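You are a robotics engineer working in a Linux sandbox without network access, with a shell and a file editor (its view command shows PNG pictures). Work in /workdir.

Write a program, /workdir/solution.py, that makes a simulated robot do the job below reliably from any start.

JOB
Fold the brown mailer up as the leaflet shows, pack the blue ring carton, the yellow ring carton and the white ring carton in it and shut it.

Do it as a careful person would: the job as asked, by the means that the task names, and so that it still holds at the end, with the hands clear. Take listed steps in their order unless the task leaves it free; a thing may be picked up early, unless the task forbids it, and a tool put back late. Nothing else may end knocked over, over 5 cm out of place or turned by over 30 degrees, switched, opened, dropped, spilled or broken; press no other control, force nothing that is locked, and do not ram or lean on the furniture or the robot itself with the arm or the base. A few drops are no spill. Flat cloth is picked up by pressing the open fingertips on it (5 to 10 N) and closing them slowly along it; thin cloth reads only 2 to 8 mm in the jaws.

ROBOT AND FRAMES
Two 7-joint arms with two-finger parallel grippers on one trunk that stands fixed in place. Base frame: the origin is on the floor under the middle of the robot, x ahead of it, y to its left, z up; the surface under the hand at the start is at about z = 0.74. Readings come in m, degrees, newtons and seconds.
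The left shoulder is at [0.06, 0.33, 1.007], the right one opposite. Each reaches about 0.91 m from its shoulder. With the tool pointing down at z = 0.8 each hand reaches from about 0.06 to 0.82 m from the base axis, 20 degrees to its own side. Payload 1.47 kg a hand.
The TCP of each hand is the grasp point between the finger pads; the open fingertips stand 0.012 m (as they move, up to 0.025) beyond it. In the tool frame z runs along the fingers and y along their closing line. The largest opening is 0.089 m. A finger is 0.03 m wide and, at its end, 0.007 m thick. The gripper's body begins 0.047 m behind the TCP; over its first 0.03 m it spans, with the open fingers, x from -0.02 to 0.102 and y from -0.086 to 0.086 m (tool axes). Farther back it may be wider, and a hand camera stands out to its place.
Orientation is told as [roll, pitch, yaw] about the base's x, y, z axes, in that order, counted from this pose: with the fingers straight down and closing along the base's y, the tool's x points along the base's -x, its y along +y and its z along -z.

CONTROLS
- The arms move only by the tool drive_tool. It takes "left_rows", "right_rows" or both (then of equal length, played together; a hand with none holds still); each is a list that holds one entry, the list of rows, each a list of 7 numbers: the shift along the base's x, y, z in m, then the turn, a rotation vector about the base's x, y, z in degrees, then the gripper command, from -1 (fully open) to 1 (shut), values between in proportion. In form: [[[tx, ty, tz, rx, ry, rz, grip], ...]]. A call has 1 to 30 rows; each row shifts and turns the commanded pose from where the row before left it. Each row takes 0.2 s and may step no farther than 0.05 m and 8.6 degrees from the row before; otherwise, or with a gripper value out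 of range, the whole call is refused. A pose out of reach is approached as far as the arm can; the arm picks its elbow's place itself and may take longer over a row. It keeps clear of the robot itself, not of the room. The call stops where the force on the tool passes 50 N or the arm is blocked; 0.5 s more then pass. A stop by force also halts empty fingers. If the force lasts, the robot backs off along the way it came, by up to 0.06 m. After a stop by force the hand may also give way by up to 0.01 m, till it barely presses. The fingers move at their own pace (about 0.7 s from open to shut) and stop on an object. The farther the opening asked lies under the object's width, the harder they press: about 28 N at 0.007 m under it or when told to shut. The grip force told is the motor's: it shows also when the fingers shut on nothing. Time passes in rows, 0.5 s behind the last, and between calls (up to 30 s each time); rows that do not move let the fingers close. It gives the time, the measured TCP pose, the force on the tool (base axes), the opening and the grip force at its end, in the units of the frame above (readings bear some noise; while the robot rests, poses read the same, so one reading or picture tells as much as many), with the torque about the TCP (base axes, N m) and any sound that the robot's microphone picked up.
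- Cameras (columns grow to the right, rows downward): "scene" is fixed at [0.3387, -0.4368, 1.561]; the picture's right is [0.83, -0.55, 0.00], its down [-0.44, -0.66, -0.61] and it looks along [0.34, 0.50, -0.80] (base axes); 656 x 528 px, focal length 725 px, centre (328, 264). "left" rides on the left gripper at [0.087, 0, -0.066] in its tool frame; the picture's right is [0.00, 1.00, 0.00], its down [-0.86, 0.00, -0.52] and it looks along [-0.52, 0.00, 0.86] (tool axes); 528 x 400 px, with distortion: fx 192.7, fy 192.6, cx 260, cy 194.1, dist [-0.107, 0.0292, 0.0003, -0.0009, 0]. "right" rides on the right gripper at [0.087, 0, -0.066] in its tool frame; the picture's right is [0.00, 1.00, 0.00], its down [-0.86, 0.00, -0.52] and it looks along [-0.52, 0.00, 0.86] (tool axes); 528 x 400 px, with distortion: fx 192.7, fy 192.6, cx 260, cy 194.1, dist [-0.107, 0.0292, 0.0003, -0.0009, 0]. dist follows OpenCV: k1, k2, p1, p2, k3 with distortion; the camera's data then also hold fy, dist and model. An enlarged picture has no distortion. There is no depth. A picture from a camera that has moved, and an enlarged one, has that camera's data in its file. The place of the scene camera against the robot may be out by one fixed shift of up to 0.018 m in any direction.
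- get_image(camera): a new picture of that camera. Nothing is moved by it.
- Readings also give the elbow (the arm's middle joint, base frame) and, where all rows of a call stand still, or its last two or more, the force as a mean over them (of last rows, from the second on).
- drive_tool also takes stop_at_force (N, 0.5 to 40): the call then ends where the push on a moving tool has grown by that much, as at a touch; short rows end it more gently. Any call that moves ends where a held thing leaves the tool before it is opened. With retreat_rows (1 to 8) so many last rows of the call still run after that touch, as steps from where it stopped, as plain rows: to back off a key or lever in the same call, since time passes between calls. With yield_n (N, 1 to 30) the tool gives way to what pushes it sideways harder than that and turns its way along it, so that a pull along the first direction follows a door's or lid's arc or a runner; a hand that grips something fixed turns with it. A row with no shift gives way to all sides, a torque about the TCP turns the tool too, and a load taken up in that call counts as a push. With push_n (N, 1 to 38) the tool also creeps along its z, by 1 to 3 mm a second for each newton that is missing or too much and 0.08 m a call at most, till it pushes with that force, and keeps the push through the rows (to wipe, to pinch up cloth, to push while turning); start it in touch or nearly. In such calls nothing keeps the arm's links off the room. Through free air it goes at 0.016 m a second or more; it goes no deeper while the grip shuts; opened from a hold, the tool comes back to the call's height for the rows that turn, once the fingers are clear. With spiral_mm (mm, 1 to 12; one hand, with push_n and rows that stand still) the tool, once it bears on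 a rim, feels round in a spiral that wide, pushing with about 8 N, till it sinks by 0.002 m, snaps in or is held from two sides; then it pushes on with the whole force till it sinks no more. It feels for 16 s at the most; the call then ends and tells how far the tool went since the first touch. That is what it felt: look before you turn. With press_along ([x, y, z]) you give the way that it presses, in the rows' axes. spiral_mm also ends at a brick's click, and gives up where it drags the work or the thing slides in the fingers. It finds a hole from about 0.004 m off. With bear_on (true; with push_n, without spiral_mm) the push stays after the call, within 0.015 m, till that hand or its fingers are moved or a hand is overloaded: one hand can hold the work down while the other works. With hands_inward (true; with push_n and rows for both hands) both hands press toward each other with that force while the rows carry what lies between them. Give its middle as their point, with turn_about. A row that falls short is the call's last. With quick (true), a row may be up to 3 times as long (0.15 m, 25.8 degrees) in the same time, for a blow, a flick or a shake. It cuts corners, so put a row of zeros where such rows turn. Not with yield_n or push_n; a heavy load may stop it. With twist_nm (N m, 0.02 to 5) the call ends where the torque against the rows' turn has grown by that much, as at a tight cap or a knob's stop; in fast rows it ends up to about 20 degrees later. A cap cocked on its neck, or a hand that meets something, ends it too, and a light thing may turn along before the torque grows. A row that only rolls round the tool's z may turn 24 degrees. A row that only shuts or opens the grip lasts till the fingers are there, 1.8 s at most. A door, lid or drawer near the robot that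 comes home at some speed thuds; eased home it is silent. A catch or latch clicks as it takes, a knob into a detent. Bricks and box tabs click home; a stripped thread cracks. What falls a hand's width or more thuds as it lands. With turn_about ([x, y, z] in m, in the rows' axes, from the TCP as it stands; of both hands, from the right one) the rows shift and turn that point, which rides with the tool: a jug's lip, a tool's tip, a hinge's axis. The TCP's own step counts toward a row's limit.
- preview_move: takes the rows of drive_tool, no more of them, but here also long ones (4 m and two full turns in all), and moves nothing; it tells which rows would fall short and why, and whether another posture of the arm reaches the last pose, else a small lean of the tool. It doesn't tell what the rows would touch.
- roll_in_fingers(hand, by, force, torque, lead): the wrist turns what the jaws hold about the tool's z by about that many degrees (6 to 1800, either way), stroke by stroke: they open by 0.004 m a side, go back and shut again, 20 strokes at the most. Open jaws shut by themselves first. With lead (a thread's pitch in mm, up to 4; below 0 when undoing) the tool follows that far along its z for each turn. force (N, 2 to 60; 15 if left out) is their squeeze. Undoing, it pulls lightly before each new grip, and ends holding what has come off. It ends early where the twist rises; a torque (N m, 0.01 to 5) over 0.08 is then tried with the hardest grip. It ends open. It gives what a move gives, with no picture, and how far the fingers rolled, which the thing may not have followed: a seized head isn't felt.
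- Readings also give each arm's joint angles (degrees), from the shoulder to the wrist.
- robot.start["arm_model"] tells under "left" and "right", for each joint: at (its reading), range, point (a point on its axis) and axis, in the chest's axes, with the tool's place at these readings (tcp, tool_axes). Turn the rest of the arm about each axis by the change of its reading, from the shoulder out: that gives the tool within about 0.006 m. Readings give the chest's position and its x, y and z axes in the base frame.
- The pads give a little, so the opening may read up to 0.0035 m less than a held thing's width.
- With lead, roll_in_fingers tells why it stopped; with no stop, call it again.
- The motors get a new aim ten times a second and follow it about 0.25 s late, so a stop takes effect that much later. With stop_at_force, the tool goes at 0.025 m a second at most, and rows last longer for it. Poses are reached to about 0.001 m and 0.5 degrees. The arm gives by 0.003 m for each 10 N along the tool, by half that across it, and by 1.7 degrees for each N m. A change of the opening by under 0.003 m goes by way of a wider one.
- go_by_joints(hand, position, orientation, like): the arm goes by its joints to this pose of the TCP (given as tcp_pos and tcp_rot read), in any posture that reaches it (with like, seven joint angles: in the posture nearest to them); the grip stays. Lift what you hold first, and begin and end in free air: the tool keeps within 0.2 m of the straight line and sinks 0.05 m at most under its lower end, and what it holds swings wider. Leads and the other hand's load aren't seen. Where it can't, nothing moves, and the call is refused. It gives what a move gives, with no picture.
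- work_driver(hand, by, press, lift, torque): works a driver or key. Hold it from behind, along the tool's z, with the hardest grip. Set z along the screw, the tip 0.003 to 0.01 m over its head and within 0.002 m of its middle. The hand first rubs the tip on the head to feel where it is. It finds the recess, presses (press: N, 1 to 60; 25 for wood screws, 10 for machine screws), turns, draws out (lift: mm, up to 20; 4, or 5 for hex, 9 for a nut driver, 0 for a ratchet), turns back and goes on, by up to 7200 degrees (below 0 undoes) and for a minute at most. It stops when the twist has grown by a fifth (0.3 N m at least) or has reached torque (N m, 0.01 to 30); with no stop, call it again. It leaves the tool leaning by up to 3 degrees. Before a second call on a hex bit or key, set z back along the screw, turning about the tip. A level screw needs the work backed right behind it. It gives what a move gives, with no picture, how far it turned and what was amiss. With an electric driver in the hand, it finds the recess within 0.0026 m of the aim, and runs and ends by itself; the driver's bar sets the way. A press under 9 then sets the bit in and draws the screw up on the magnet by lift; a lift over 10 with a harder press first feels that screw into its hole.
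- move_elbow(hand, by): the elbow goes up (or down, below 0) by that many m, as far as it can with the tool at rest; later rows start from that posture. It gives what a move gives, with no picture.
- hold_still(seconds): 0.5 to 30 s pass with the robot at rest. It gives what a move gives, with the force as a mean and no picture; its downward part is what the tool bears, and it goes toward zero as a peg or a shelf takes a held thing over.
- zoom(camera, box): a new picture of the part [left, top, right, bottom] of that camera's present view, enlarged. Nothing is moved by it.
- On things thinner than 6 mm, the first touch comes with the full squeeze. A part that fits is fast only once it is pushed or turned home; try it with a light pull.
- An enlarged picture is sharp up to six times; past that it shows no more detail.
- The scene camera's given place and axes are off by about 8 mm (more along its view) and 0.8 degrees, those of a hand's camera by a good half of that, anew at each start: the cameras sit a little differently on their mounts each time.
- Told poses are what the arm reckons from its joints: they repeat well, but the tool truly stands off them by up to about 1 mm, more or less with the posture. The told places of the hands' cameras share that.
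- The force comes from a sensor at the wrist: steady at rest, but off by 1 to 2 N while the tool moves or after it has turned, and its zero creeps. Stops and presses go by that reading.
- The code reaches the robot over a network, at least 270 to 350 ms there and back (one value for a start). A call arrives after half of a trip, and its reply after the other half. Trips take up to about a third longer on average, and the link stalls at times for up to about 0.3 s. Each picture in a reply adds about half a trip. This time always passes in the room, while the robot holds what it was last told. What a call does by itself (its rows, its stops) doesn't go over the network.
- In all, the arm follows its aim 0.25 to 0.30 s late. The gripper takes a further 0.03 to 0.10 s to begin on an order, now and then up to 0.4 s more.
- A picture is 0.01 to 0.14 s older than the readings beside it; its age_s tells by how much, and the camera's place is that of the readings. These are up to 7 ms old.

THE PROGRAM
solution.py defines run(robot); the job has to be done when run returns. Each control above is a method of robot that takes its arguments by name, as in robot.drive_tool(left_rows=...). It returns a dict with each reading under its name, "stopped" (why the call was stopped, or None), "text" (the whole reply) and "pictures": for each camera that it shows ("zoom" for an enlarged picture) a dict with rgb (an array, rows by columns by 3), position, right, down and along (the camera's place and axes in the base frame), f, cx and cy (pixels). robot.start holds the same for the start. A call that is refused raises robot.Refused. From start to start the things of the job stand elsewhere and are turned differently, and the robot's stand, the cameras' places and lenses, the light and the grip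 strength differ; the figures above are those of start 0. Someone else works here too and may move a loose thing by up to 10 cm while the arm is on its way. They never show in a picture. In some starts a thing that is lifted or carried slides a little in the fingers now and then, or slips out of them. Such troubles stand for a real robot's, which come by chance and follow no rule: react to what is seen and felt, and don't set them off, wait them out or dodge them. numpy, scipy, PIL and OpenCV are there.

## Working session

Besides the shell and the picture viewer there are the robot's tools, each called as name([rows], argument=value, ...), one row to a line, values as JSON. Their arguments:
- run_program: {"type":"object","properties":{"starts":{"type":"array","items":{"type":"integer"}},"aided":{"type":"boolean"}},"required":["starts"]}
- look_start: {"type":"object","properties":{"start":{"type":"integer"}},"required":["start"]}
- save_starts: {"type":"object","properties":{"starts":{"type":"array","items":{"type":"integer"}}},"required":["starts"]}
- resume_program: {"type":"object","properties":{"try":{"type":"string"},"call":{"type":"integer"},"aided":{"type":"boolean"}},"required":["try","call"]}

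Start 0 reads:
time_s: 0.0
left_tcp_pos: [0.4751, 0.2854, 1.011]
left_tcp_rot: [-0.3, 0.1, 0.2]
left_contact_force: [0.0, 0.0, 0.0]
left_moment: [0.0, 0.0, 0.0]
left_gripper_width: 0.0889
left_grasp_force: 0.1
left_joint angles: [76.5, -26.3, -60.1, 120.8, -23.2, 74.4, -154.1]
left_elbow: [0.079, 0.4441, 1.281]
right_tcp_pos: [0.3765, -0.1058, 1.0681]
right_tcp_rot: [0.0, 0.1, 0.1]
right_contact_force: [0.0, 0.0, 0.0]
right_moment: [0.0, 0.0, 0.0]
right_gripper_width: 0.0889
right_grasp_force: 0.0
right_joint angles: [48.5, -18.0, -11.1, 118.2, -3.5, 79.5, -141.5]
right_elbow: [0.0401, -0.368, 1.302]
chest position: [0.0002, 0.0001, 1.007]
chest axes: [[1.0, -0.0002, 0.0], [0.0002, 1.0, 0.0], [0.0, 0.0, 1.0]]
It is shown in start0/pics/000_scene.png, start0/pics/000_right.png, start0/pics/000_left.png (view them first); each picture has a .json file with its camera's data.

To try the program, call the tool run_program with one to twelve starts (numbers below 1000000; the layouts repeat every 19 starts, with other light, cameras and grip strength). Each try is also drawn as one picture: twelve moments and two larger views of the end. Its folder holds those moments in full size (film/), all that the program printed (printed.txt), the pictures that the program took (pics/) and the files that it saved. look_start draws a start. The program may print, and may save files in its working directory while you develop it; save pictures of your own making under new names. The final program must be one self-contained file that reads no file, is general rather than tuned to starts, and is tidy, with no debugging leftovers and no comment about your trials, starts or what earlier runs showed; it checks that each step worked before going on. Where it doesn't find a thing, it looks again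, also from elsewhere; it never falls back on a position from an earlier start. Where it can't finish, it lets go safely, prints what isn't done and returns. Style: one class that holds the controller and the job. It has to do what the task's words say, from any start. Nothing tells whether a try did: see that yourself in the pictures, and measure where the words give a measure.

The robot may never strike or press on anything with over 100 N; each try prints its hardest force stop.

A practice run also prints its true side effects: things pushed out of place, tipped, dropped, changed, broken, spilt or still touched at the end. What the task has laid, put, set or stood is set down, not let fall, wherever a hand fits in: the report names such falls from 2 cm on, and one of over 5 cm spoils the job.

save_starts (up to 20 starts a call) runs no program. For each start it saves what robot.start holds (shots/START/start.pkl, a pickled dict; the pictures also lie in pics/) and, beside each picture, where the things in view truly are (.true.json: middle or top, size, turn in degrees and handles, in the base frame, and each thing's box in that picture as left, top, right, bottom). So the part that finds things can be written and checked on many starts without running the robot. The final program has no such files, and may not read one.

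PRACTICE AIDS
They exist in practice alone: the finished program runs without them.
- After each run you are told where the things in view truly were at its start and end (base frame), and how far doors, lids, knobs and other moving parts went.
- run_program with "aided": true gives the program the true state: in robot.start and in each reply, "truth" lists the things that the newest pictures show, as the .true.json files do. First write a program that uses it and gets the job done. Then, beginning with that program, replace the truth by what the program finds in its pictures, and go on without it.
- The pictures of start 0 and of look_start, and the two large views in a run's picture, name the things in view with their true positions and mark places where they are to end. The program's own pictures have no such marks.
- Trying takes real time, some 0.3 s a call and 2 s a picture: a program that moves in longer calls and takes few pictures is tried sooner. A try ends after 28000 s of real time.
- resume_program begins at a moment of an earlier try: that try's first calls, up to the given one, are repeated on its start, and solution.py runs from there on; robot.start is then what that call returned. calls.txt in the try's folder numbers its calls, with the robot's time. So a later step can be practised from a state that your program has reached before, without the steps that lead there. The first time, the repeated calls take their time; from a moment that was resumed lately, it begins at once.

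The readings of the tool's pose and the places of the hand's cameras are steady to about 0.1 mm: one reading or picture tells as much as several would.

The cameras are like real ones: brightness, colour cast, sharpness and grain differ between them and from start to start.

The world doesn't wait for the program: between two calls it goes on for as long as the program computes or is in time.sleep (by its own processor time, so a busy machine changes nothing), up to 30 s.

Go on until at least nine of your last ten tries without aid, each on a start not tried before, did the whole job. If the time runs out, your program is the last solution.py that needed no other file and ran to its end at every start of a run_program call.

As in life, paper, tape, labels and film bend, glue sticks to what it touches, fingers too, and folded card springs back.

```bash
cd /workdir; ls -laR . | head -50; cat start0/pics/*.json; nproc; free -g; python3 -V
```

```text
.:
total 16
drwxr-xr-x  4 agent agent 4096 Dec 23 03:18 .
drwxr-xr-x 22 root  root  4096 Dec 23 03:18 ..
drwxr-xr-x  2 agent agent 4096 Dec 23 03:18 pics
drwxr-xr-x  3 agent agent 4096 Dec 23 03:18 start0

./pics:
total 8
drwxr-xr-x 2 agent agent 4096 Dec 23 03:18 .
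drwxr-xr-x 4 agent agent 4096 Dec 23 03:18 ..

./start0:
total 12
drwxr-xr-x 3 agent agent 4096 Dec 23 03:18 .
drwxr-xr-x 4 agent agent 4096 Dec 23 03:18 ..
drwxr-xr-x 2 agent agent 4096 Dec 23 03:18 pics

./start0/pics:
total 1008
drwxr-xr-x 2 agent agent   4096 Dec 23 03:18 .
drwxr-xr-x 3 agent agent   4096 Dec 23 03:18 ..
-rw-r--r-- 1 agent agent    274 Jan  1  1970 000_left.json
-rw-r--r-- 1 agent agent 292719 Jan  1  1970 000_left.png
-rw-r--r-- 1 agent agent    275 Jan  1  1970 000_right.json
-rw-r--r-- 1 agent agent 274778 Jan  1  1970 000_right.png
-rw-r--r-- 1 agent agent    197 Jan  1  1970 000_scene.json
-rw-r--r-- 1 agent agent 435037 Jan  1  1970 000_scene.png
{"position": [0.3895, 0.2856, 1.0782], "right": [-0.0013, 1.0, -0.0045], "down": [0.8572, 0.0035, 0.515], "along": [0.5149, -0.0031, -0.8572], "f": 192.7, "cx": 260.0, "cy": 194.1, "fy": 192.6, "dist": [-0.107, 0.0292, 0.0003, -0.0009, 0], "model": "radial", "age_s": 0.109}{"position": [0.2904, -0.1068, 1.1335], "right": [0.0001, 1.0, -0.0008], "down": [0.8573, 0.0003, 0.5149], "along": [0.5149, -0.0006, -0.8573], "f": 192.7, "cx": 260.0, "cy": 194.1, "fy": 192.6, "dist": [-0.107, 0.0292, 0.0003, -0.0009, 0], "model": "radial", "age_s": 0.126}{"position": [0.3387, -0.4368, 1.561], "right": [0.8327, -0.5536, 0.0], "down": [-0.4407, -0.6628, -0.6053], "along": [0.3351, 0.5041, -0.796], "f": 725.3, "cx": 328.0, "cy": 264.0, "age_s": 0.118}2
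               total        used        free      shared  buff/cache   available
Mem:               3           0           3           0           0           3
Swap:              0           0           0
Python 3.13.15
```

View /workdir/start0/pics/000_scene.png

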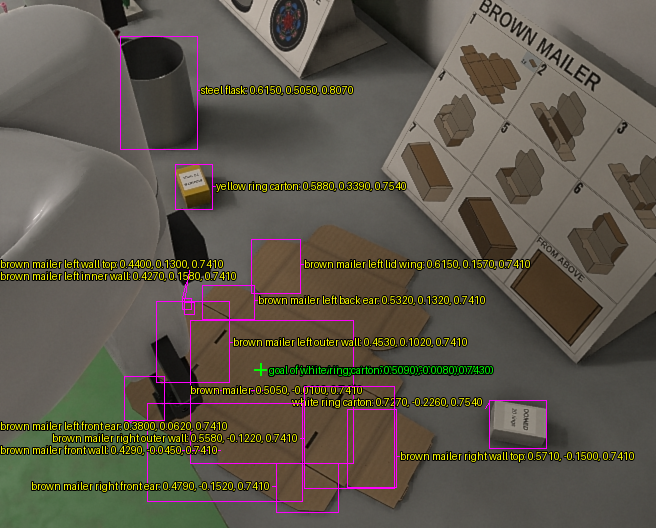

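View /workdir/start0/pics/000_right.png

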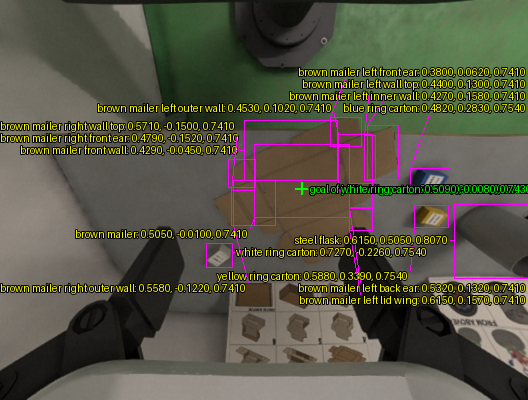

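View /workdir/start0/pics/000_left.png

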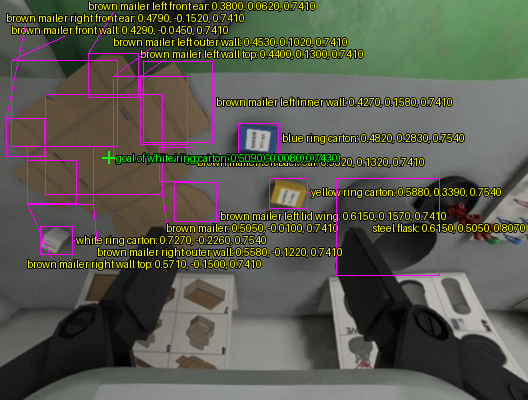

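save_starts(starts=[0,1,2,3,4,5,6,7,8,9,10,11,12,13,14,15,16,17,18])

```text
shots/0: start.pkl, pics/000_scene.true.json, pics/000_right.true.json, pics/000_left.true.json
shots/1: start.pkl, pics/000_scene.true.json, pics/000_right.true.json, pics/000_left.true.json
shots/2: start.pkl, pics/000_scene.true.json, pics/000_right.true.json, pics/000_left.true.json
shots/3: start.pkl, pics/000_scene.true.json, pics/000_right.true.json, pics/000_left.true.json
shots/4: start.pkl, pics/000_scene.true.json, pics/000_right.true.json, pics/000_left.true.json
shots/5: start.pkl, pics/000_scene.true.json, pics/000_right.true.json, pics/000_left.true.json
shots/6: start.pkl, pics/000_scene.true.json, pics/000_right.true.json, pics/000_left.true.json
shots/7: start.pkl, pics/000_scene.true.json, pics/000_right.true.json, pics/000_left.true.json
shots/8: start.pkl, pics/000_scene.true.json, pics/000_right.true.json, pics/000_left.true.json
shots/9: start.pkl, pics/000_scene.true.json, pics/000_right.true.json, pics/000_left.true.json
shots/10: start.pkl, pics/000_scene.true.json, pics/000_right.true.json, pics/000_left.true.json
shots/11: start.pkl, pics/000_scene.true.json, pics/000_right.true.json, pics/000_left.true.json
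shots/12: start.pkl, pics/000_scene.true.json, pics/000_right.true.json, pics/000_left.true.json
shots/13: start.pkl, pics/000_scene.true.json, pics/000_right.true.json, pics/000_left.true.json
shots/14: start.pkl, pics/000_scene.true.json, pics/000_right.true.json, pics/000_left.true.json
shots/15: start.pkl, pics/000_scene.true.json, pics/000_right.true.json, pics/000_left.true.json
shots/16: start.pkl, pics/000_scene.true.json, pics/000_right.true.json, pics/000_left.true.json
shots/17: start.pkl, pics/000_scene.true.json, pics/000_right.true.json, pics/000_left.true.json
shots/18: start.pkl, pics/000_scene.true.json, pics/000_right.true.json, pics/000_left.true.json
```

```bash
cd /workdir; ls -R shots/0; cat shots/0/pics/000_right.true.json; echo; python3 -c "
import pickle
d=pickle.load(open('shots/0/start.pkl','rb'))
for k,v in d.items():
    if k=='pictures':
        for c,p in v.items(): print(c,{a:(b if a!='rgb' else b.shape) for a,b in p.items()})
    else: print(k,v)
"; pip list 2>/dev/null
```

```text
shots/0:
pics
start.pkl

shots/0/pics:
000_left.json
000_left.png
000_left.true.json
000_right.json
000_right.png
000_right.true.json
000_scene.json
000_scene.png
000_scene.true.json
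{"time_s": 0.0, "things": [{"name": "brown mailer", "centre": [0.505, -0.01, 0.741], "size": [0.191, 0.115, 0.003], "yaw": -65.0, "tilt": 0, "foot_top_z": [0.74, 0.743], "box": [254, 144, 349, 217]}, {"name": "blue ring carton", "centre": [0.482, 0.283, 0.754], "size": [0.038, 0.06, 0.028], "yaw": 174.0, "tilt": 0, "foot_top_z": [0.74, 0.768], "box": [410, 168, 449, 191]}, {"name": "brown mailer inside", "top": [0.509, -0.008, 0.743], "size": [0.147, 0.088], "yaw": -65.0}, {"name": "yellow ring carton", "centre": [0.588, 0.339, 0.754], "size": [0.038, 0.06, 0.028], "yaw": 168.0, "tilt": 0, "foot_top_z": [0.74, 0.768], "box": [414, 205, 448, 227]}, {"name": "white ring carton", "centre": [0.727, -0.226, 0.754], "size": [0.038, 0.06, 0.028], "yaw": -135.0, "tilt": 0, "foot_top_z": [0.74, 0.768], "box": [206, 243, 232, 267]}, {"name": "brown mailer left inner wall", "centre": [0.427, 0.158, 0.741], "handles": [[0.419, 0.175, 0.741]], "moves": "turns", "axis": [0.91, 0.42, 0.0], "pivot": [0.439, 0.133, 0.741], "now": 0.0, "shut_open": [90.0, 0.0], "box": [367, 125, 398, 179]}, {"name": "brown mailer left wall top", "centre": [0.44, 0.13, 0.741], "moves": "turns", "axis": [0.91, 0.42, 0.0], "pivot": [0.442, 0.127, 0.741], "now": 0.0, "shut_open": [90.0, 0.0], "box": [364, 135, 375, 180]}, {"name": "brown mailer left back ear", "centre": [0.532, 0.132, 0.741], "handles": [[0.519, 0.149, 0.741]], "moves": "turns", "axis": [0.91, 0.42, 0.0], "pivot": [0.544, 0.11, 0.741], "now": 0.0, "shut_open": [90.0, 0.0], "box": [349, 183, 372, 207]}, {"name": "brown mailer left outer wall", "centre": [0.453, 0.102, 0.741], "moves": "turns", "axis": [0.91, 0.42, 0.0], "pivot": [0.465, 0.077, 0.741], "now": -0.0, "shut_open": [90.0, 0.0], "box": [338, 134, 372, 190]}, {"name": "brown mailer left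 lid wing", "centre": [0.615, 0.157, 0.741], "handles": [[0.619, 0.178, 0.741]], "moves": "turns", "axis": [0.91, 0.42, 0.0], "pivot": [0.621, 0.137, 0.741], "now": 0.0, "shut_open": [90.0, 0.0], "box": [349, 208, 372, 230]}, {"name": "steel flask", "centre": [0.615, 0.505, 0.807], "size": [0.112, 0.112, 0.135], "yaw": -90.0, "tilt": 0, "foot_top_z": [0.74, 0.875], "box": [454, 204, 540, 278]}, {"name": "brown mailer front wall", "centre": [0.429, -0.045, 0.741], "moves": "turns", "axis": [-0.42, 0.91, 0.0], "pivot": [0.453, -0.034, 0.741], "now": 0.0, "shut_open": [90.0, 0.0], "box": [244, 120, 337, 180]}, {"name": "brown mailer right front ear", "centre": [0.479, -0.152, 0.741], "handles": [[0.491, -0.168, 0.741]], "moves": "turns", "axis": [-0.91, -0.42, 0.0], "pivot": [0.467, -0.13, 0.741], "now": -0.0, "shut_open": [90.0, 0.0], "box": [228, 159, 255, 187]}, {"name": "brown mailer left front ear", "centre": [0.38, 0.062, 0.741], "handles": [[0.375, 0.082, 0.741]], "moves": "turns", "axis": [0.91, 0.42, 0.0], "pivot": [0.389, 0.038, 0.741], "now": -0.0, "shut_open": [90.0, 0.0], "box": [330, 117, 361, 146]}, {"name": "brown mailer right outer wall", "centre": [0.558, -0.122, 0.741], "moves": "turns", "axis": [-0.91, -0.42, 0.0], "pivot": [0.546, -0.096, 0.741], "now": -0.0, "shut_open": [90.0, 0.0], "box": [233, 180, 275, 225]}, {"name": "brown mailer right wall top", "centre": [0.571, -0.15, 0.741], "moves": "turns", "axis": [-0.91, -0.42, 0.0], "pivot": [0.569, -0.146, 0.741], "now": 0.0, "shut_open": [90.0, 0.0], "box": [231, 190, 254, 225]}]}
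stopped None
text time_s: 0.0
left_tcp_pos: [0.4751, 0.2854, 1.011]
left_tcp_rot: [-0.3, 0.1, 0.2]
left_contact_force: [0.0, 0.0, 0.0]
left_moment: [0.0, 0.0, 0.0]
left_gripper_width: 0.0889
left_grasp_force: 0.1
left_joint angles: [76.5, -26.3, -60.1, 120.8, -23.2, 74.4, -154.1]
left_elbow: [0.079, 0.4441, 1.281]
right_tcp_pos: [0.3765, -0.1058, 1.0681]
right_tcp_rot: [0.0, 0.1, 0.1]
right_contact_force: [0.0, 0.0, 0.0]
right_moment: [0.0, 0.0, 0.0]
right_gripper_width: 0.0889
right_grasp_force: 0.0
right_joint angles: [48.5, -18.0, -11.1, 118.2, -3.5, 79.5, -141.5]
right_elbow: [0.0401, -0.368, 1.302]
chest position: [0.0002, 0.0001, 1.007]
chest axes: [[1.0, -0.0002, 0.0], [0.0002, 1.0, 0.0], [0.0, 0.0, 1.0]]
time_s 0.0
left_tcp_pos [0.4751, 0.2854, 1.011]
left_tcp_rot [-0.3, 0.1, 0.2]
left_contact_force [0.0, 0.0, 0.0]
left_moment [0.0, 0.0, 0.0]
left_gripper_width 0.0889
left_grasp_force 0.1
left_joint angles [76.5, -26.3, -60.1, 120.8, -23.2, 74.4, -154.1]
left_elbow [0.079, 0.4441, 1.281]
right_tcp_pos [0.3765, -0.1058, 1.0681]
right_tcp_rot [0.0, 0.1, 0.1]
right_contact_force [0.0, 0.0, 0.0]
right_moment [0.0, 0.0, 0.0]
right_gripper_width 0.0889
right_grasp_force 0.0
right_joint angles [48.5, -18.0, -11.1, 118.2, -3.5, 79.5, -141.5]
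right_elbow [0.0401, -0.368, 1.302]
chest position [0.0002, 0.0001, 1.007]
chest axes [[1.0, -0.0002, 0.0], [0.0002, 1.0, 0.0], [0.0, 0.0, 1.0]]
scene {'position': array([ 0.3387, -0.4368,  1.561 ]), 'right': array([ 0.8327, -0.5536,  0.    ]), 'down': array([-0.4407, -0.6628, -0.6053]), 'along': array([ 0.3351,  0.5041, -0.796 ]), 'f': 725.3, 'cx': 328.0, 'cy': 264.0, 'age_s': 0.118, 'rgb': (528, 656, 3)}
right {'position': array([ 0.2904, -0.1068,  1.1335]), 'right': array([ 1.e-04,  1.e+00, -8.e-04]), 'down': array([8.573e-01, 3.000e-04, 5.149e-01]), 'along': array([ 5.149e-01, -6.000e-04, -8.573e-01]), 'f': 192.7, 'cx': 260.0, 'cy': 194.1, 'fy': 192.6, 'dist': array([-0.107 ,  0.0292,  0.0003, -0.0009,  0.    ]), 'model': 'radial', 'age_s': 0.126, 'rgb': (400, 528, 3)}
left {'position': array([0.3895, 0.2856, 1.0782]), 'right': array([-0.0013,  1.    , -0.0045]), 'down': array([0.8572, 0.0035, 0.515 ]), 'along': array([ 0.5149, -0.0031, -0.8572]), 'f': 192.7, 'cx': 260.0, 'cy': 194.1, 'fy': 192.6, 'dist': array([-0.107 ,  0.0292,  0.0003, -0.0009,  0.    ]), 'model': 'radial', 'age_s': 0.109, 'rgb': (400, 528, 3)}
arm_model {'left': {'at': [76.47, -26.29, -60.09, 120.75, -23.21, 74.38, -154.09], 'range': [[-175.0, 175.0], [-116.0, 118.0], [-175.0, 175.0], [-3.0, 181.0], [-175.0, 175.0], [-95.0, 178.0], [-175.0, 175.0]], 'point': [[0.06, 0.33, 0.0], [0.06, 0.33, 0.0], [0.0297, 0.4562, 0.2627], [0.0794, 0.444, 0.2743], [0.407, 0.3198, 0.2507], [0.407, 0.3198, 0.2507], [0.4753, 0.2864, 0.1538]], 'axis': [[0.0, 0.0, -1.0], [0.9723, 0.2339, 0.0], [0.1036, -0.4306, -0.8966], [0.303, 0.8722, -0.3839], [-0.8671, 0.4195, 0.2687], [0.4343, 0.9007, -0.0046], [0.0015, 0.0044, 1.0]], 'slides': [False, False, False, False, False, False, False], 'tcp': [0.4751, 0.2857, 0.004], 'tool_axes':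 [[-1.0, -0.003, 0.0015], [-0.003, 1.0, -0.0044], [-0.0015, -0.0044, -1.0]]}, 'right': {'at': [48.53, -17.98, -11.14, 118.23, -3.46, 79.55, -141.54], 'range': [[-175.0, 175.0], [-116.0, 118.0], [-175.0, 175.0], [-3.0, 181.0], [-175.0, 175.0], [-95.0, 178.0], [-175.0, 175.0]], 'point': [[0.06, -0.33, 0.0], [0.06, -0.33, 0.0], [0.0001, -0.3978, 0.2787], [0.0402, -0.3678, 0.2946], [0.3175, -0.1527, 0.308], [0.3175, -0.1527, 0.308], [0.3768, -0.1055, 0.2108]], 'axis': [[0.0, 0.0, 1.0], [-0.7493, 0.6623, 0.0], [-0.2044, -0.2313, 0.9512], [-0.6135, 0.7875, 0.0596], [0.7688, 0.6128, -0.183], [-0.6232, 0.782, 0.0003], [-0.0015, -0.0008, -1.0]], 'slides': [False, False, False, False, False, False, False], 'tcp': [0.3765, -0.1056, 0.061], 'tool_axes': [[-1.0, -0.0016, 0.0015], [-0.0016, 1.0, -0.0008], [-0.0015, -0.0008, -1.0]]}}
```

```bash
cd /workdir; mkdir -p dev view; cat > dev/tr.py <<'E'
import json,sys
def things(s):
    T={}
    for c in ['scene','left','right']:
        for t in json.load(open(f'/workdir/shots/{s}/pics/000_{c}.true.json'))['things']:
            T[t['name']]=t
    return T
if __name__=='__main__':
    for s in range(19):
        T=things(s)
        print('---',s)
        for n,t in T.items():
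            if 'size' in t: print('  ',n,t.get('centre',t.get('top')),t['size'],t['yaw'])
    names=set()
    for s in range(19): names|=set(things(s))
    print(sorted(names))
E
python3 dev/tr.py
python3 -c "
from PIL import Image
ims=[Image.open(f'shots/{s}/pics/000_scene.png') for s in range(19)]
for k in range(0,19,6):
    W=Image.new('RGB',(656*3,528*2))
    for i,im in enumerate(ims[k:k+6]): W.paste(im,((i%3)*656,(i//3)*528))
    W.save(f'view/scenes{k}.png')
"
```

```text
--- 0
   brown mailer [0.505, -0.01, 0.741] [0.191, 0.115, 0.003] -65.0
   blue ring carton [0.482, 0.283, 0.754] [0.038, 0.06, 0.028] 174.0
   brown mailer inside [0.509, -0.008, 0.743] [0.147, 0.088] -65.0
   yellow ring carton [0.588, 0.339, 0.754] [0.038, 0.06, 0.028] 168.0
   white ring carton [0.727, -0.226, 0.754] [0.038, 0.06, 0.028] -135.0
   steel flask [0.615, 0.505, 0.807] [0.112, 0.112, 0.135] -90.0
--- 1
   brown mailer [0.365, 0.043, 0.741] [0.191, 0.115, 0.003] -102.0
   blue ring carton [0.539, 0.316, 0.754] [0.038, 0.06, 0.028] 100.0
   brown mailer inside [0.369, 0.042, 0.743] [0.147, 0.088] -102.0
   yellow ring carton [0.363, 0.286, 0.754] [0.038, 0.06, 0.028] -63.0
   white ring carton [0.405, -0.338, 0.754] [0.038, 0.06, 0.028] -94.0
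--- 2
   brown mailer [0.593, -0.113, 0.741] [0.191, 0.115, 0.003] -127.0
   blue ring carton [0.501, 0.346, 0.754] [0.038, 0.06, 0.028] 47.0
   brown mailer inside [0.597, -0.115, 0.743] [0.147, 0.088] -127.0
   yellow ring carton [0.633, 0.158, 0.754] [0.038, 0.06, 0.028] 147.0
   white ring carton [0.475, -0.361, 0.754] [0.038, 0.06, 0.028] -4.0
--- 3
   brown mailer [0.552, 0.073, 0.741] [0.191, 0.115, 0.003] -110.0
   blue ring carton [0.597, 0.442, 0.754] [0.038, 0.06, 0.028] -86.0
   brown mailer inside [0.555, 0.072, 0.743] [0.147, 0.088] -110.0
   yellow ring carton [0.537, 0.354, 0.754] [0.038, 0.06, 0.028] -85.0
   white ring carton [0.59, -0.293, 0.754] [0.038, 0.06, 0.028] 19.0
--- 4
   brown mailer [0.602, -0.201, 0.741] [0.191, 0.115, 0.003] 16.0
   blue ring carton [0.499, 0.282, 0.754] [0.038, 0.06, 0.028] 166.0
   brown mailer inside [0.601, -0.197, 0.743] [0.147, 0.088] 16.0
   yellow ring carton [0.707, 0.187, 0.754] [0.038, 0.06, 0.028] 62.0
   white ring carton [0.514, -0.432, 0.754] [0.038, 0.06, 0.028] 150.0
--- 5
   brown mailer [0.55, 0.038, 0.741] [0.191, 0.115, 0.003] -90.0
   blue ring carton [0.608, 0.414, 0.754] [0.038, 0.06, 0.028] -159.0
   brown mailer inside [0.554, 0.038, 0.743] [0.147, 0.088] -90.0
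   yellow ring carton [0.652, 0.272, 0.754] [0.038, 0.06, 0.028] 158.0
   white ring carton [0.548, -0.255, 0.754] [0.038, 0.06, 0.028] -45.0
--- 6
   brown mailer [0.59, 0.048, 0.741] [0.191, 0.115, 0.003] 55.0
   blue ring carton [0.7, 0.361, 0.754] [0.038, 0.06, 0.028] -112.0
   brown mailer inside [0.586, 0.05, 0.743] [0.147, 0.088] 55.0
   yellow ring carton [0.53, 0.318, 0.754] [0.038, 0.06, 0.028] 27.0
   white ring carton [0.583, -0.233, 0.754] [0.038, 0.06, 0.028] -174.0
--- 7
   brown mailer [0.566, 0.217, 0.741] [0.191, 0.115, 0.003] -121.0
   blue ring carton [0.553, 0.499, 0.754] [0.038, 0.06, 0.028] -3.0
   brown mailer inside [0.569, 0.215, 0.743] [0.147, 0.088] -121.0
   yellow ring carton [0.759, 0.316, 0.754] [0.038, 0.06, 0.028] 150.0
   white ring carton [0.695, -0.135, 0.754] [0.038, 0.06, 0.028] 137.0
   steel flask [0.665, 0.605, 0.807] [0.112, 0.112, 0.135] -90.0
--- 8
   brown mailer [0.675, -0.036, 0.741] [0.191, 0.115, 0.003] 52.0
   blue ring carton [0.593, 0.309, 0.754] [0.038, 0.06, 0.028] 45.0
   brown mailer inside [0.672, -0.033, 0.743] [0.147, 0.088] 52.0
   yellow ring carton [0.771, 0.264, 0.754] [0.038, 0.06, 0.028] 45.0
   white ring carton [0.58, -0.287, 0.754] [0.038, 0.06, 0.028] 145.0
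--- 9
   brown mailer [0.613, -0.125, 0.741] [0.191, 0.115, 0.003] 131.0
   blue ring carton [0.454, 0.315, 0.754] [0.038, 0.06, 0.028] -16.0
   brown mailer inside [0.61, -0.128, 0.743] [0.147, 0.088] 131.0
   yellow ring carton [0.6, 0.251, 0.754] [0.038, 0.06, 0.028] -44.0
   white ring carton [0.595, -0.439, 0.754] [0.038, 0.06, 0.028] 4.0
   steel flask [0.615, 0.405, 0.807] [0.112, 0.112, 0.135] -90.0
--- 10
   brown mailer [0.555, 0.104, 0.741] [0.191, 0.115, 0.003] -87.0
   blue ring carton [0.788, 0.429, 0.754] [0.038, 0.06, 0.028] 7.0
   brown mailer inside [0.559, 0.104, 0.743] [0.147, 0.088] -87.0
   yellow ring carton [0.699, 0.334, 0.754] [0.038, 0.06, 0.028] 130.0
   white ring carton [0.665, -0.198, 0.754] [0.038, 0.06, 0.028] 48.0
--- 11
   brown mailer [0.569, -0.108, 0.741] [0.191, 0.115, 0.003] -40.0
   blue ring carton [0.622, 0.238, 0.754] [0.038, 0.06, 0.028] 20.0
   brown mailer inside [0.572, -0.105, 0.743] [0.147, 0.088] -40.0
   yellow ring carton [0.756, 0.249, 0.754] [0.038, 0.06, 0.028] 20.0
   white ring carton [0.739, -0.365, 0.754] [0.038, 0.06, 0.028] 35.0
   pink wax ring [0.6, 0.885, 0.765] [0.01, 0.021, 0.04] 0.0
   sprue base [0.615, 0.64, 0.793] [0.128, 0.128, 0.106] -90.0
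   steel flask [0.615, 0.455, 0.807] [0.112, 0.112, 0.135] -90.0
   pattern block [0.6, 0.835, 0.747] [0.144, 0.244, 0.014] -90.0
--- 12
   brown mailer [0.573, 0.036, 0.741] [0.191, 0.115, 0.003] -55.0
   blue ring carton [0.723, 0.304, 0.754] [0.038, 0.06, 0.028] -106.0
   brown mailer inside [0.576, 0.038, 0.743] [0.147, 0.088] -55.0
   yellow ring carton [0.601, 0.381, 0.754] [0.038, 0.06, 0.028] -71.0
   white ring carton [0.645, -0.299, 0.754] [0.038, 0.06, 0.028] -105.0
--- 13
   brown mailer [0.584, -0.022, 0.741] [0.191, 0.115, 0.003] -114.0
   blue ring carton [0.662, 0.249, 0.754] [0.038, 0.06, 0.028] -76.0
   brown mailer inside [0.588, -0.024, 0.743] [0.147, 0.088] -114.0
   yellow ring carton [0.819, 0.181, 0.754] [0.038, 0.06, 0.028] 9.0
   white ring carton [0.574, -0.379, 0.754] [0.038, 0.06, 0.028] 57.0
   steel flask [0.665, 0.405, 0.807] [0.112, 0.112, 0.135] -90.0
--- 14
   brown mailer [0.603, 0.13, 0.741] [0.191, 0.115, 0.003] -154.0
   blue ring carton [0.753, 0.283, 0.754] [0.038, 0.06, 0.028] 115.0
   brown mailer inside [0.605, 0.126, 0.743] [0.147, 0.088] -154.0
   yellow ring carton [0.562, 0.31, 0.754] [0.038, 0.06, 0.028] 115.0
   white ring carton [0.598, -0.275, 0.754] [0.038, 0.06, 0.028] -160.0
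--- 15
   brown mailer [0.554, 0.015, 0.741] [0.191, 0.115, 0.003] -103.0
   blue ring carton [0.542, 0.297, 0.754] [0.038, 0.06, 0.028] 111.0
   brown mailer inside [0.558, 0.014, 0.743] [0.147, 0.088] -103.0
   yellow ring carton [0.755, 0.246, 0.754] [0.038, 0.06, 0.028] -92.0
   white ring carton [0.796, -0.273, 0.754] [0.038, 0.06, 0.028] -89.0
--- 16
   brown mailer [0.498, 0.074, 0.741] [0.191, 0.115, 0.003] -91.0
   blue ring carton [0.582, 0.338, 0.754] [0.038, 0.06, 0.028] 153.0
   brown mailer inside [0.502, 0.074, 0.743] [0.147, 0.088] -91.0
   yellow ring carton [0.723, 0.434, 0.754] [0.038, 0.06, 0.028] 169.0
   white ring carton [0.572, -0.263, 0.754] [0.038, 0.06, 0.028] 160.0
   steel flask [0.615, 0.555, 0.807] [0.112, 0.112, 0.135] -90.0
--- 17
   brown mailer [0.52, -0.053, 0.742] [0.191, 0.115, 0.003] -88.0
   blue ring carton [0.551, 0.239, 0.754] [0.038, 0.06, 0.028] 35.0
   brown mailer inside [0.524, -0.053, 0.743] [0.147, 0.088] -88.0
   yellow ring carton [0.675, 0.116, 0.754] [0.038, 0.06, 0.028] 172.0
   white ring carton [0.726, -0.304, 0.754] [0.038, 0.06, 0.028] 83.0
--- 18
   brown mailer [0.571, 0.066, 0.741] [0.191, 0.115, 0.003] -120.0
   blue ring carton [0.546, 0.335, 0.754] [0.038, 0.06, 0.028] 27.0
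   brown mailer inside [0.574, 0.064, 0.743] [0.147, 0.088] -120.0
   yellow ring carton [0.716, 0.325, 0.754] [0.038, 0.06, 0.028] 28.0
   white ring carton [0.631, -0.203, 0.754] [0.038, 0.06, 0.028] -23.0
['blue ring carton', 'brown mailer', 'brown mailer back wall', 'brown mailer front wall', 'brown mailer inside', 'brown mailer left back ear', 'brown mailer left front ear', 'brown mailer left inner wall', 'brown mailer left lid wing', 'brown mailer left outer wall', 'brown mailer left wall top', 'brown mailer lid', 'brown mailer right back ear', 'brown mailer right front ear', 'brown mailer right inner wall', 'brown mailer right lid wing', 'brown mailer right outer wall', 'brown mailer right wall top', 'brown mailer tuck flap', 'pattern block', 'pink wax ring', 'sprue base', 'steel flask', 'white ring carton', 'yellow ring carton']
```

View /workdir/view/scenes0.png

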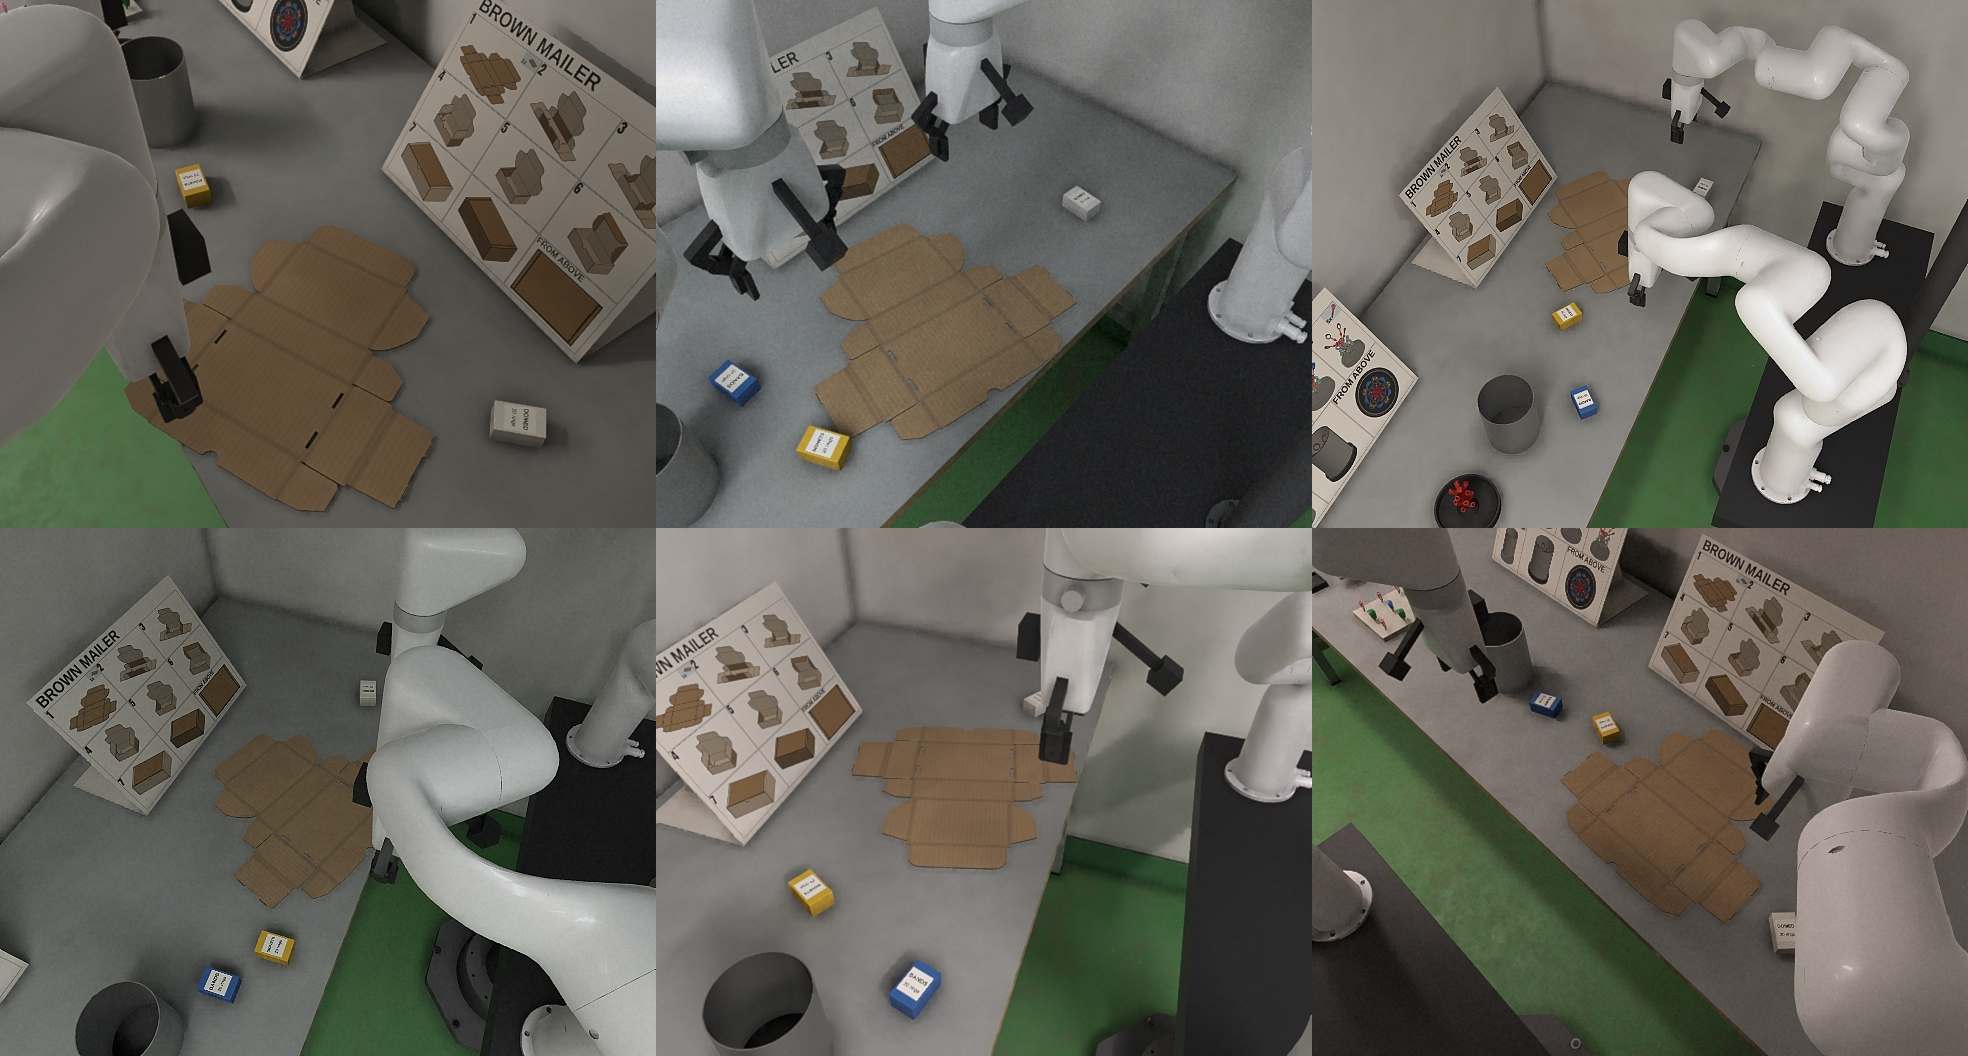

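View /workdir/view/scenes6.png

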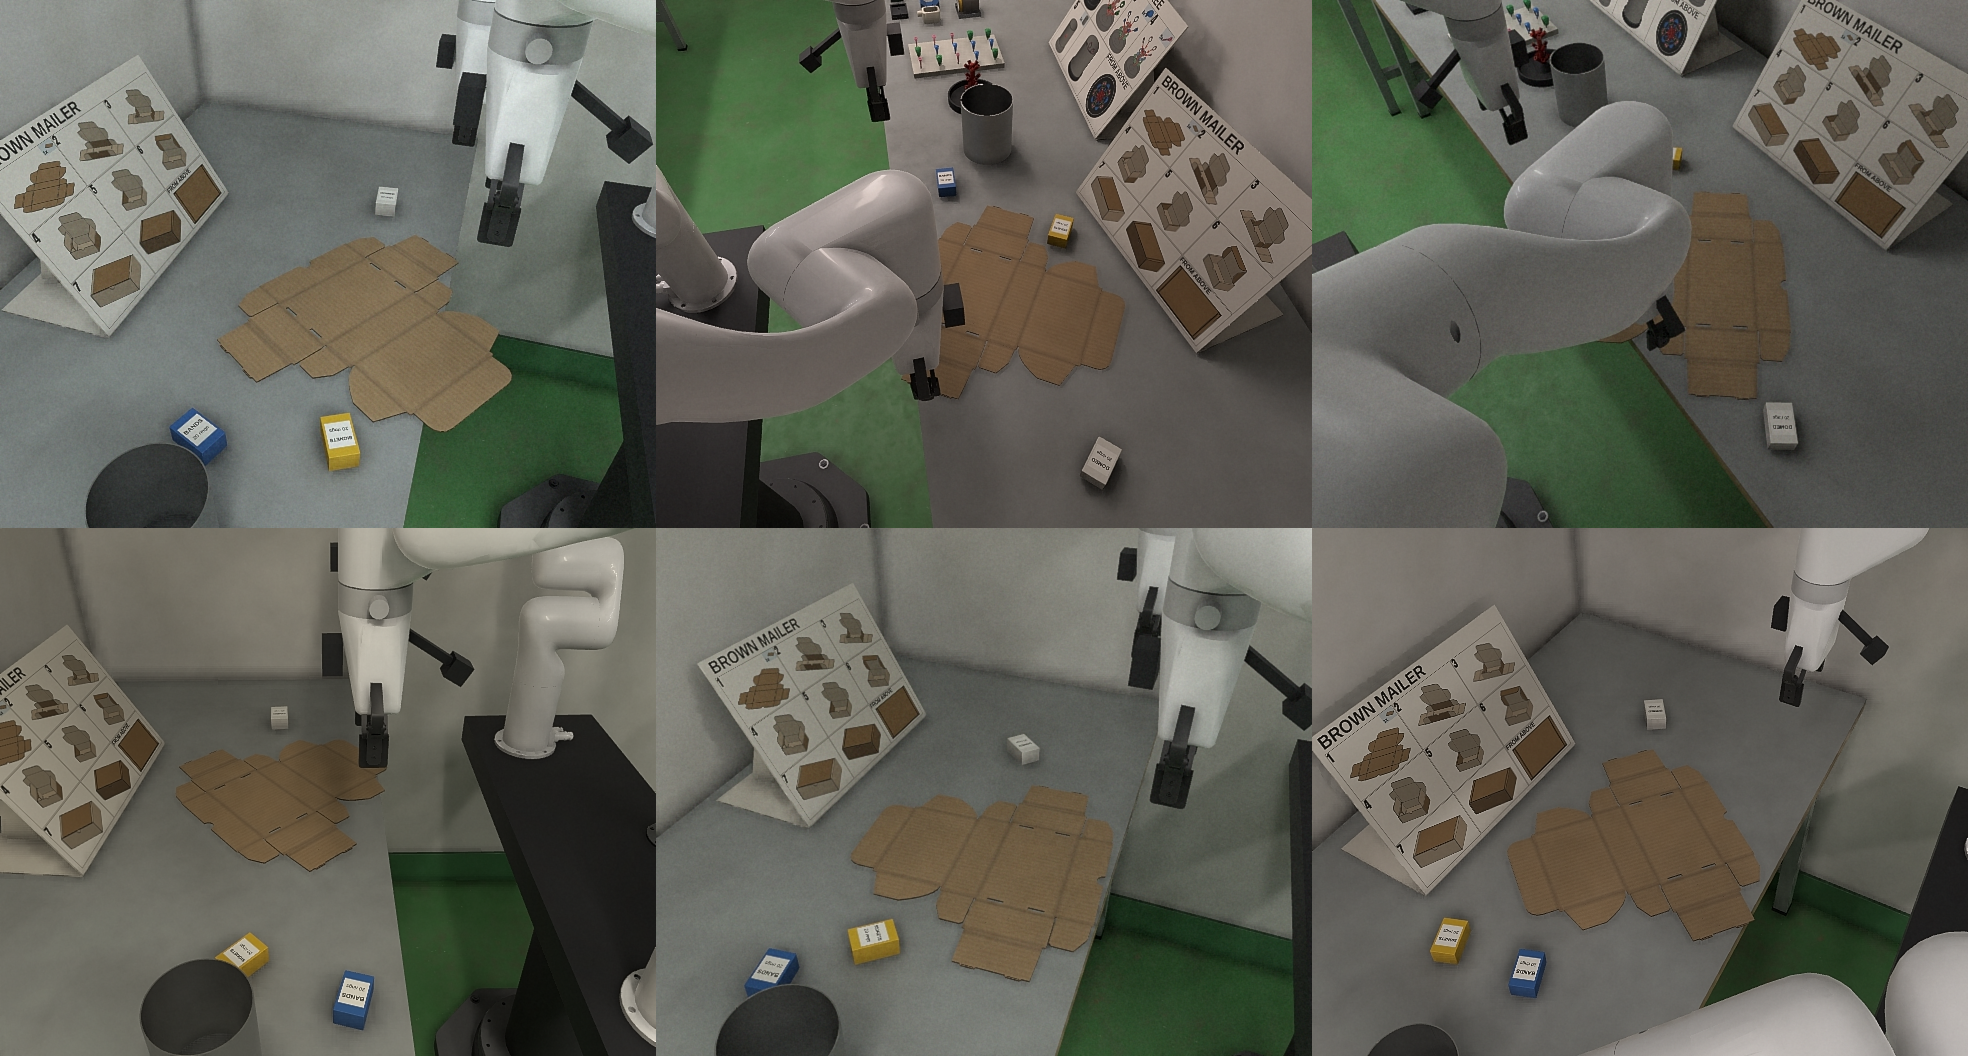

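View /workdir/view/scenes12.png

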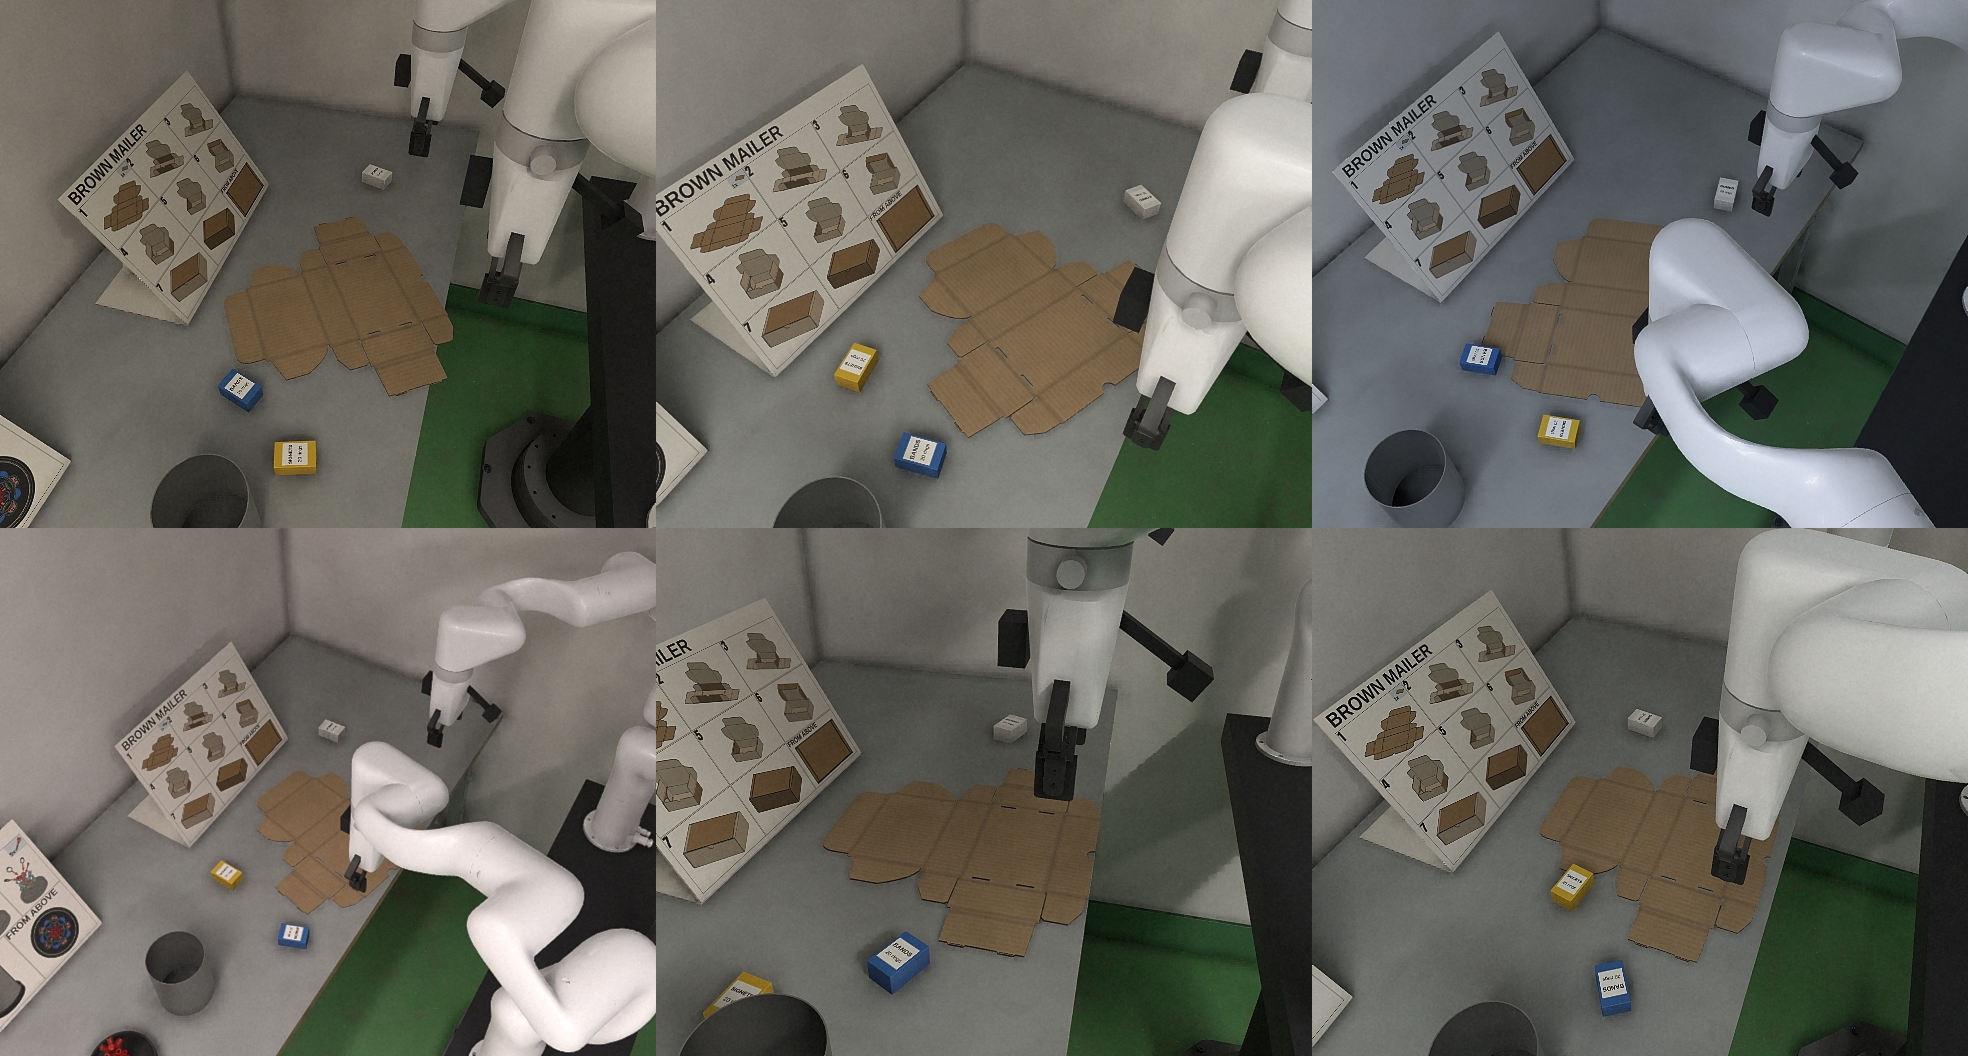

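```bash
cd /workdir; cat > solution.py <<'E'
import numpy as np, json
def run(robot):
    print(json.dumps(robot.start.get('truth')))
    robot.zoom(camera='scene', box=[0,60,310,380])
    robot.zoom(camera='scene', box=[20,130,190,300])
    robot.zoom(camera='scene', box=[130,85,290,250])
    robot.zoom(camera='scene', box=[80,180,290,370])
E
```

```text
(no output)
```

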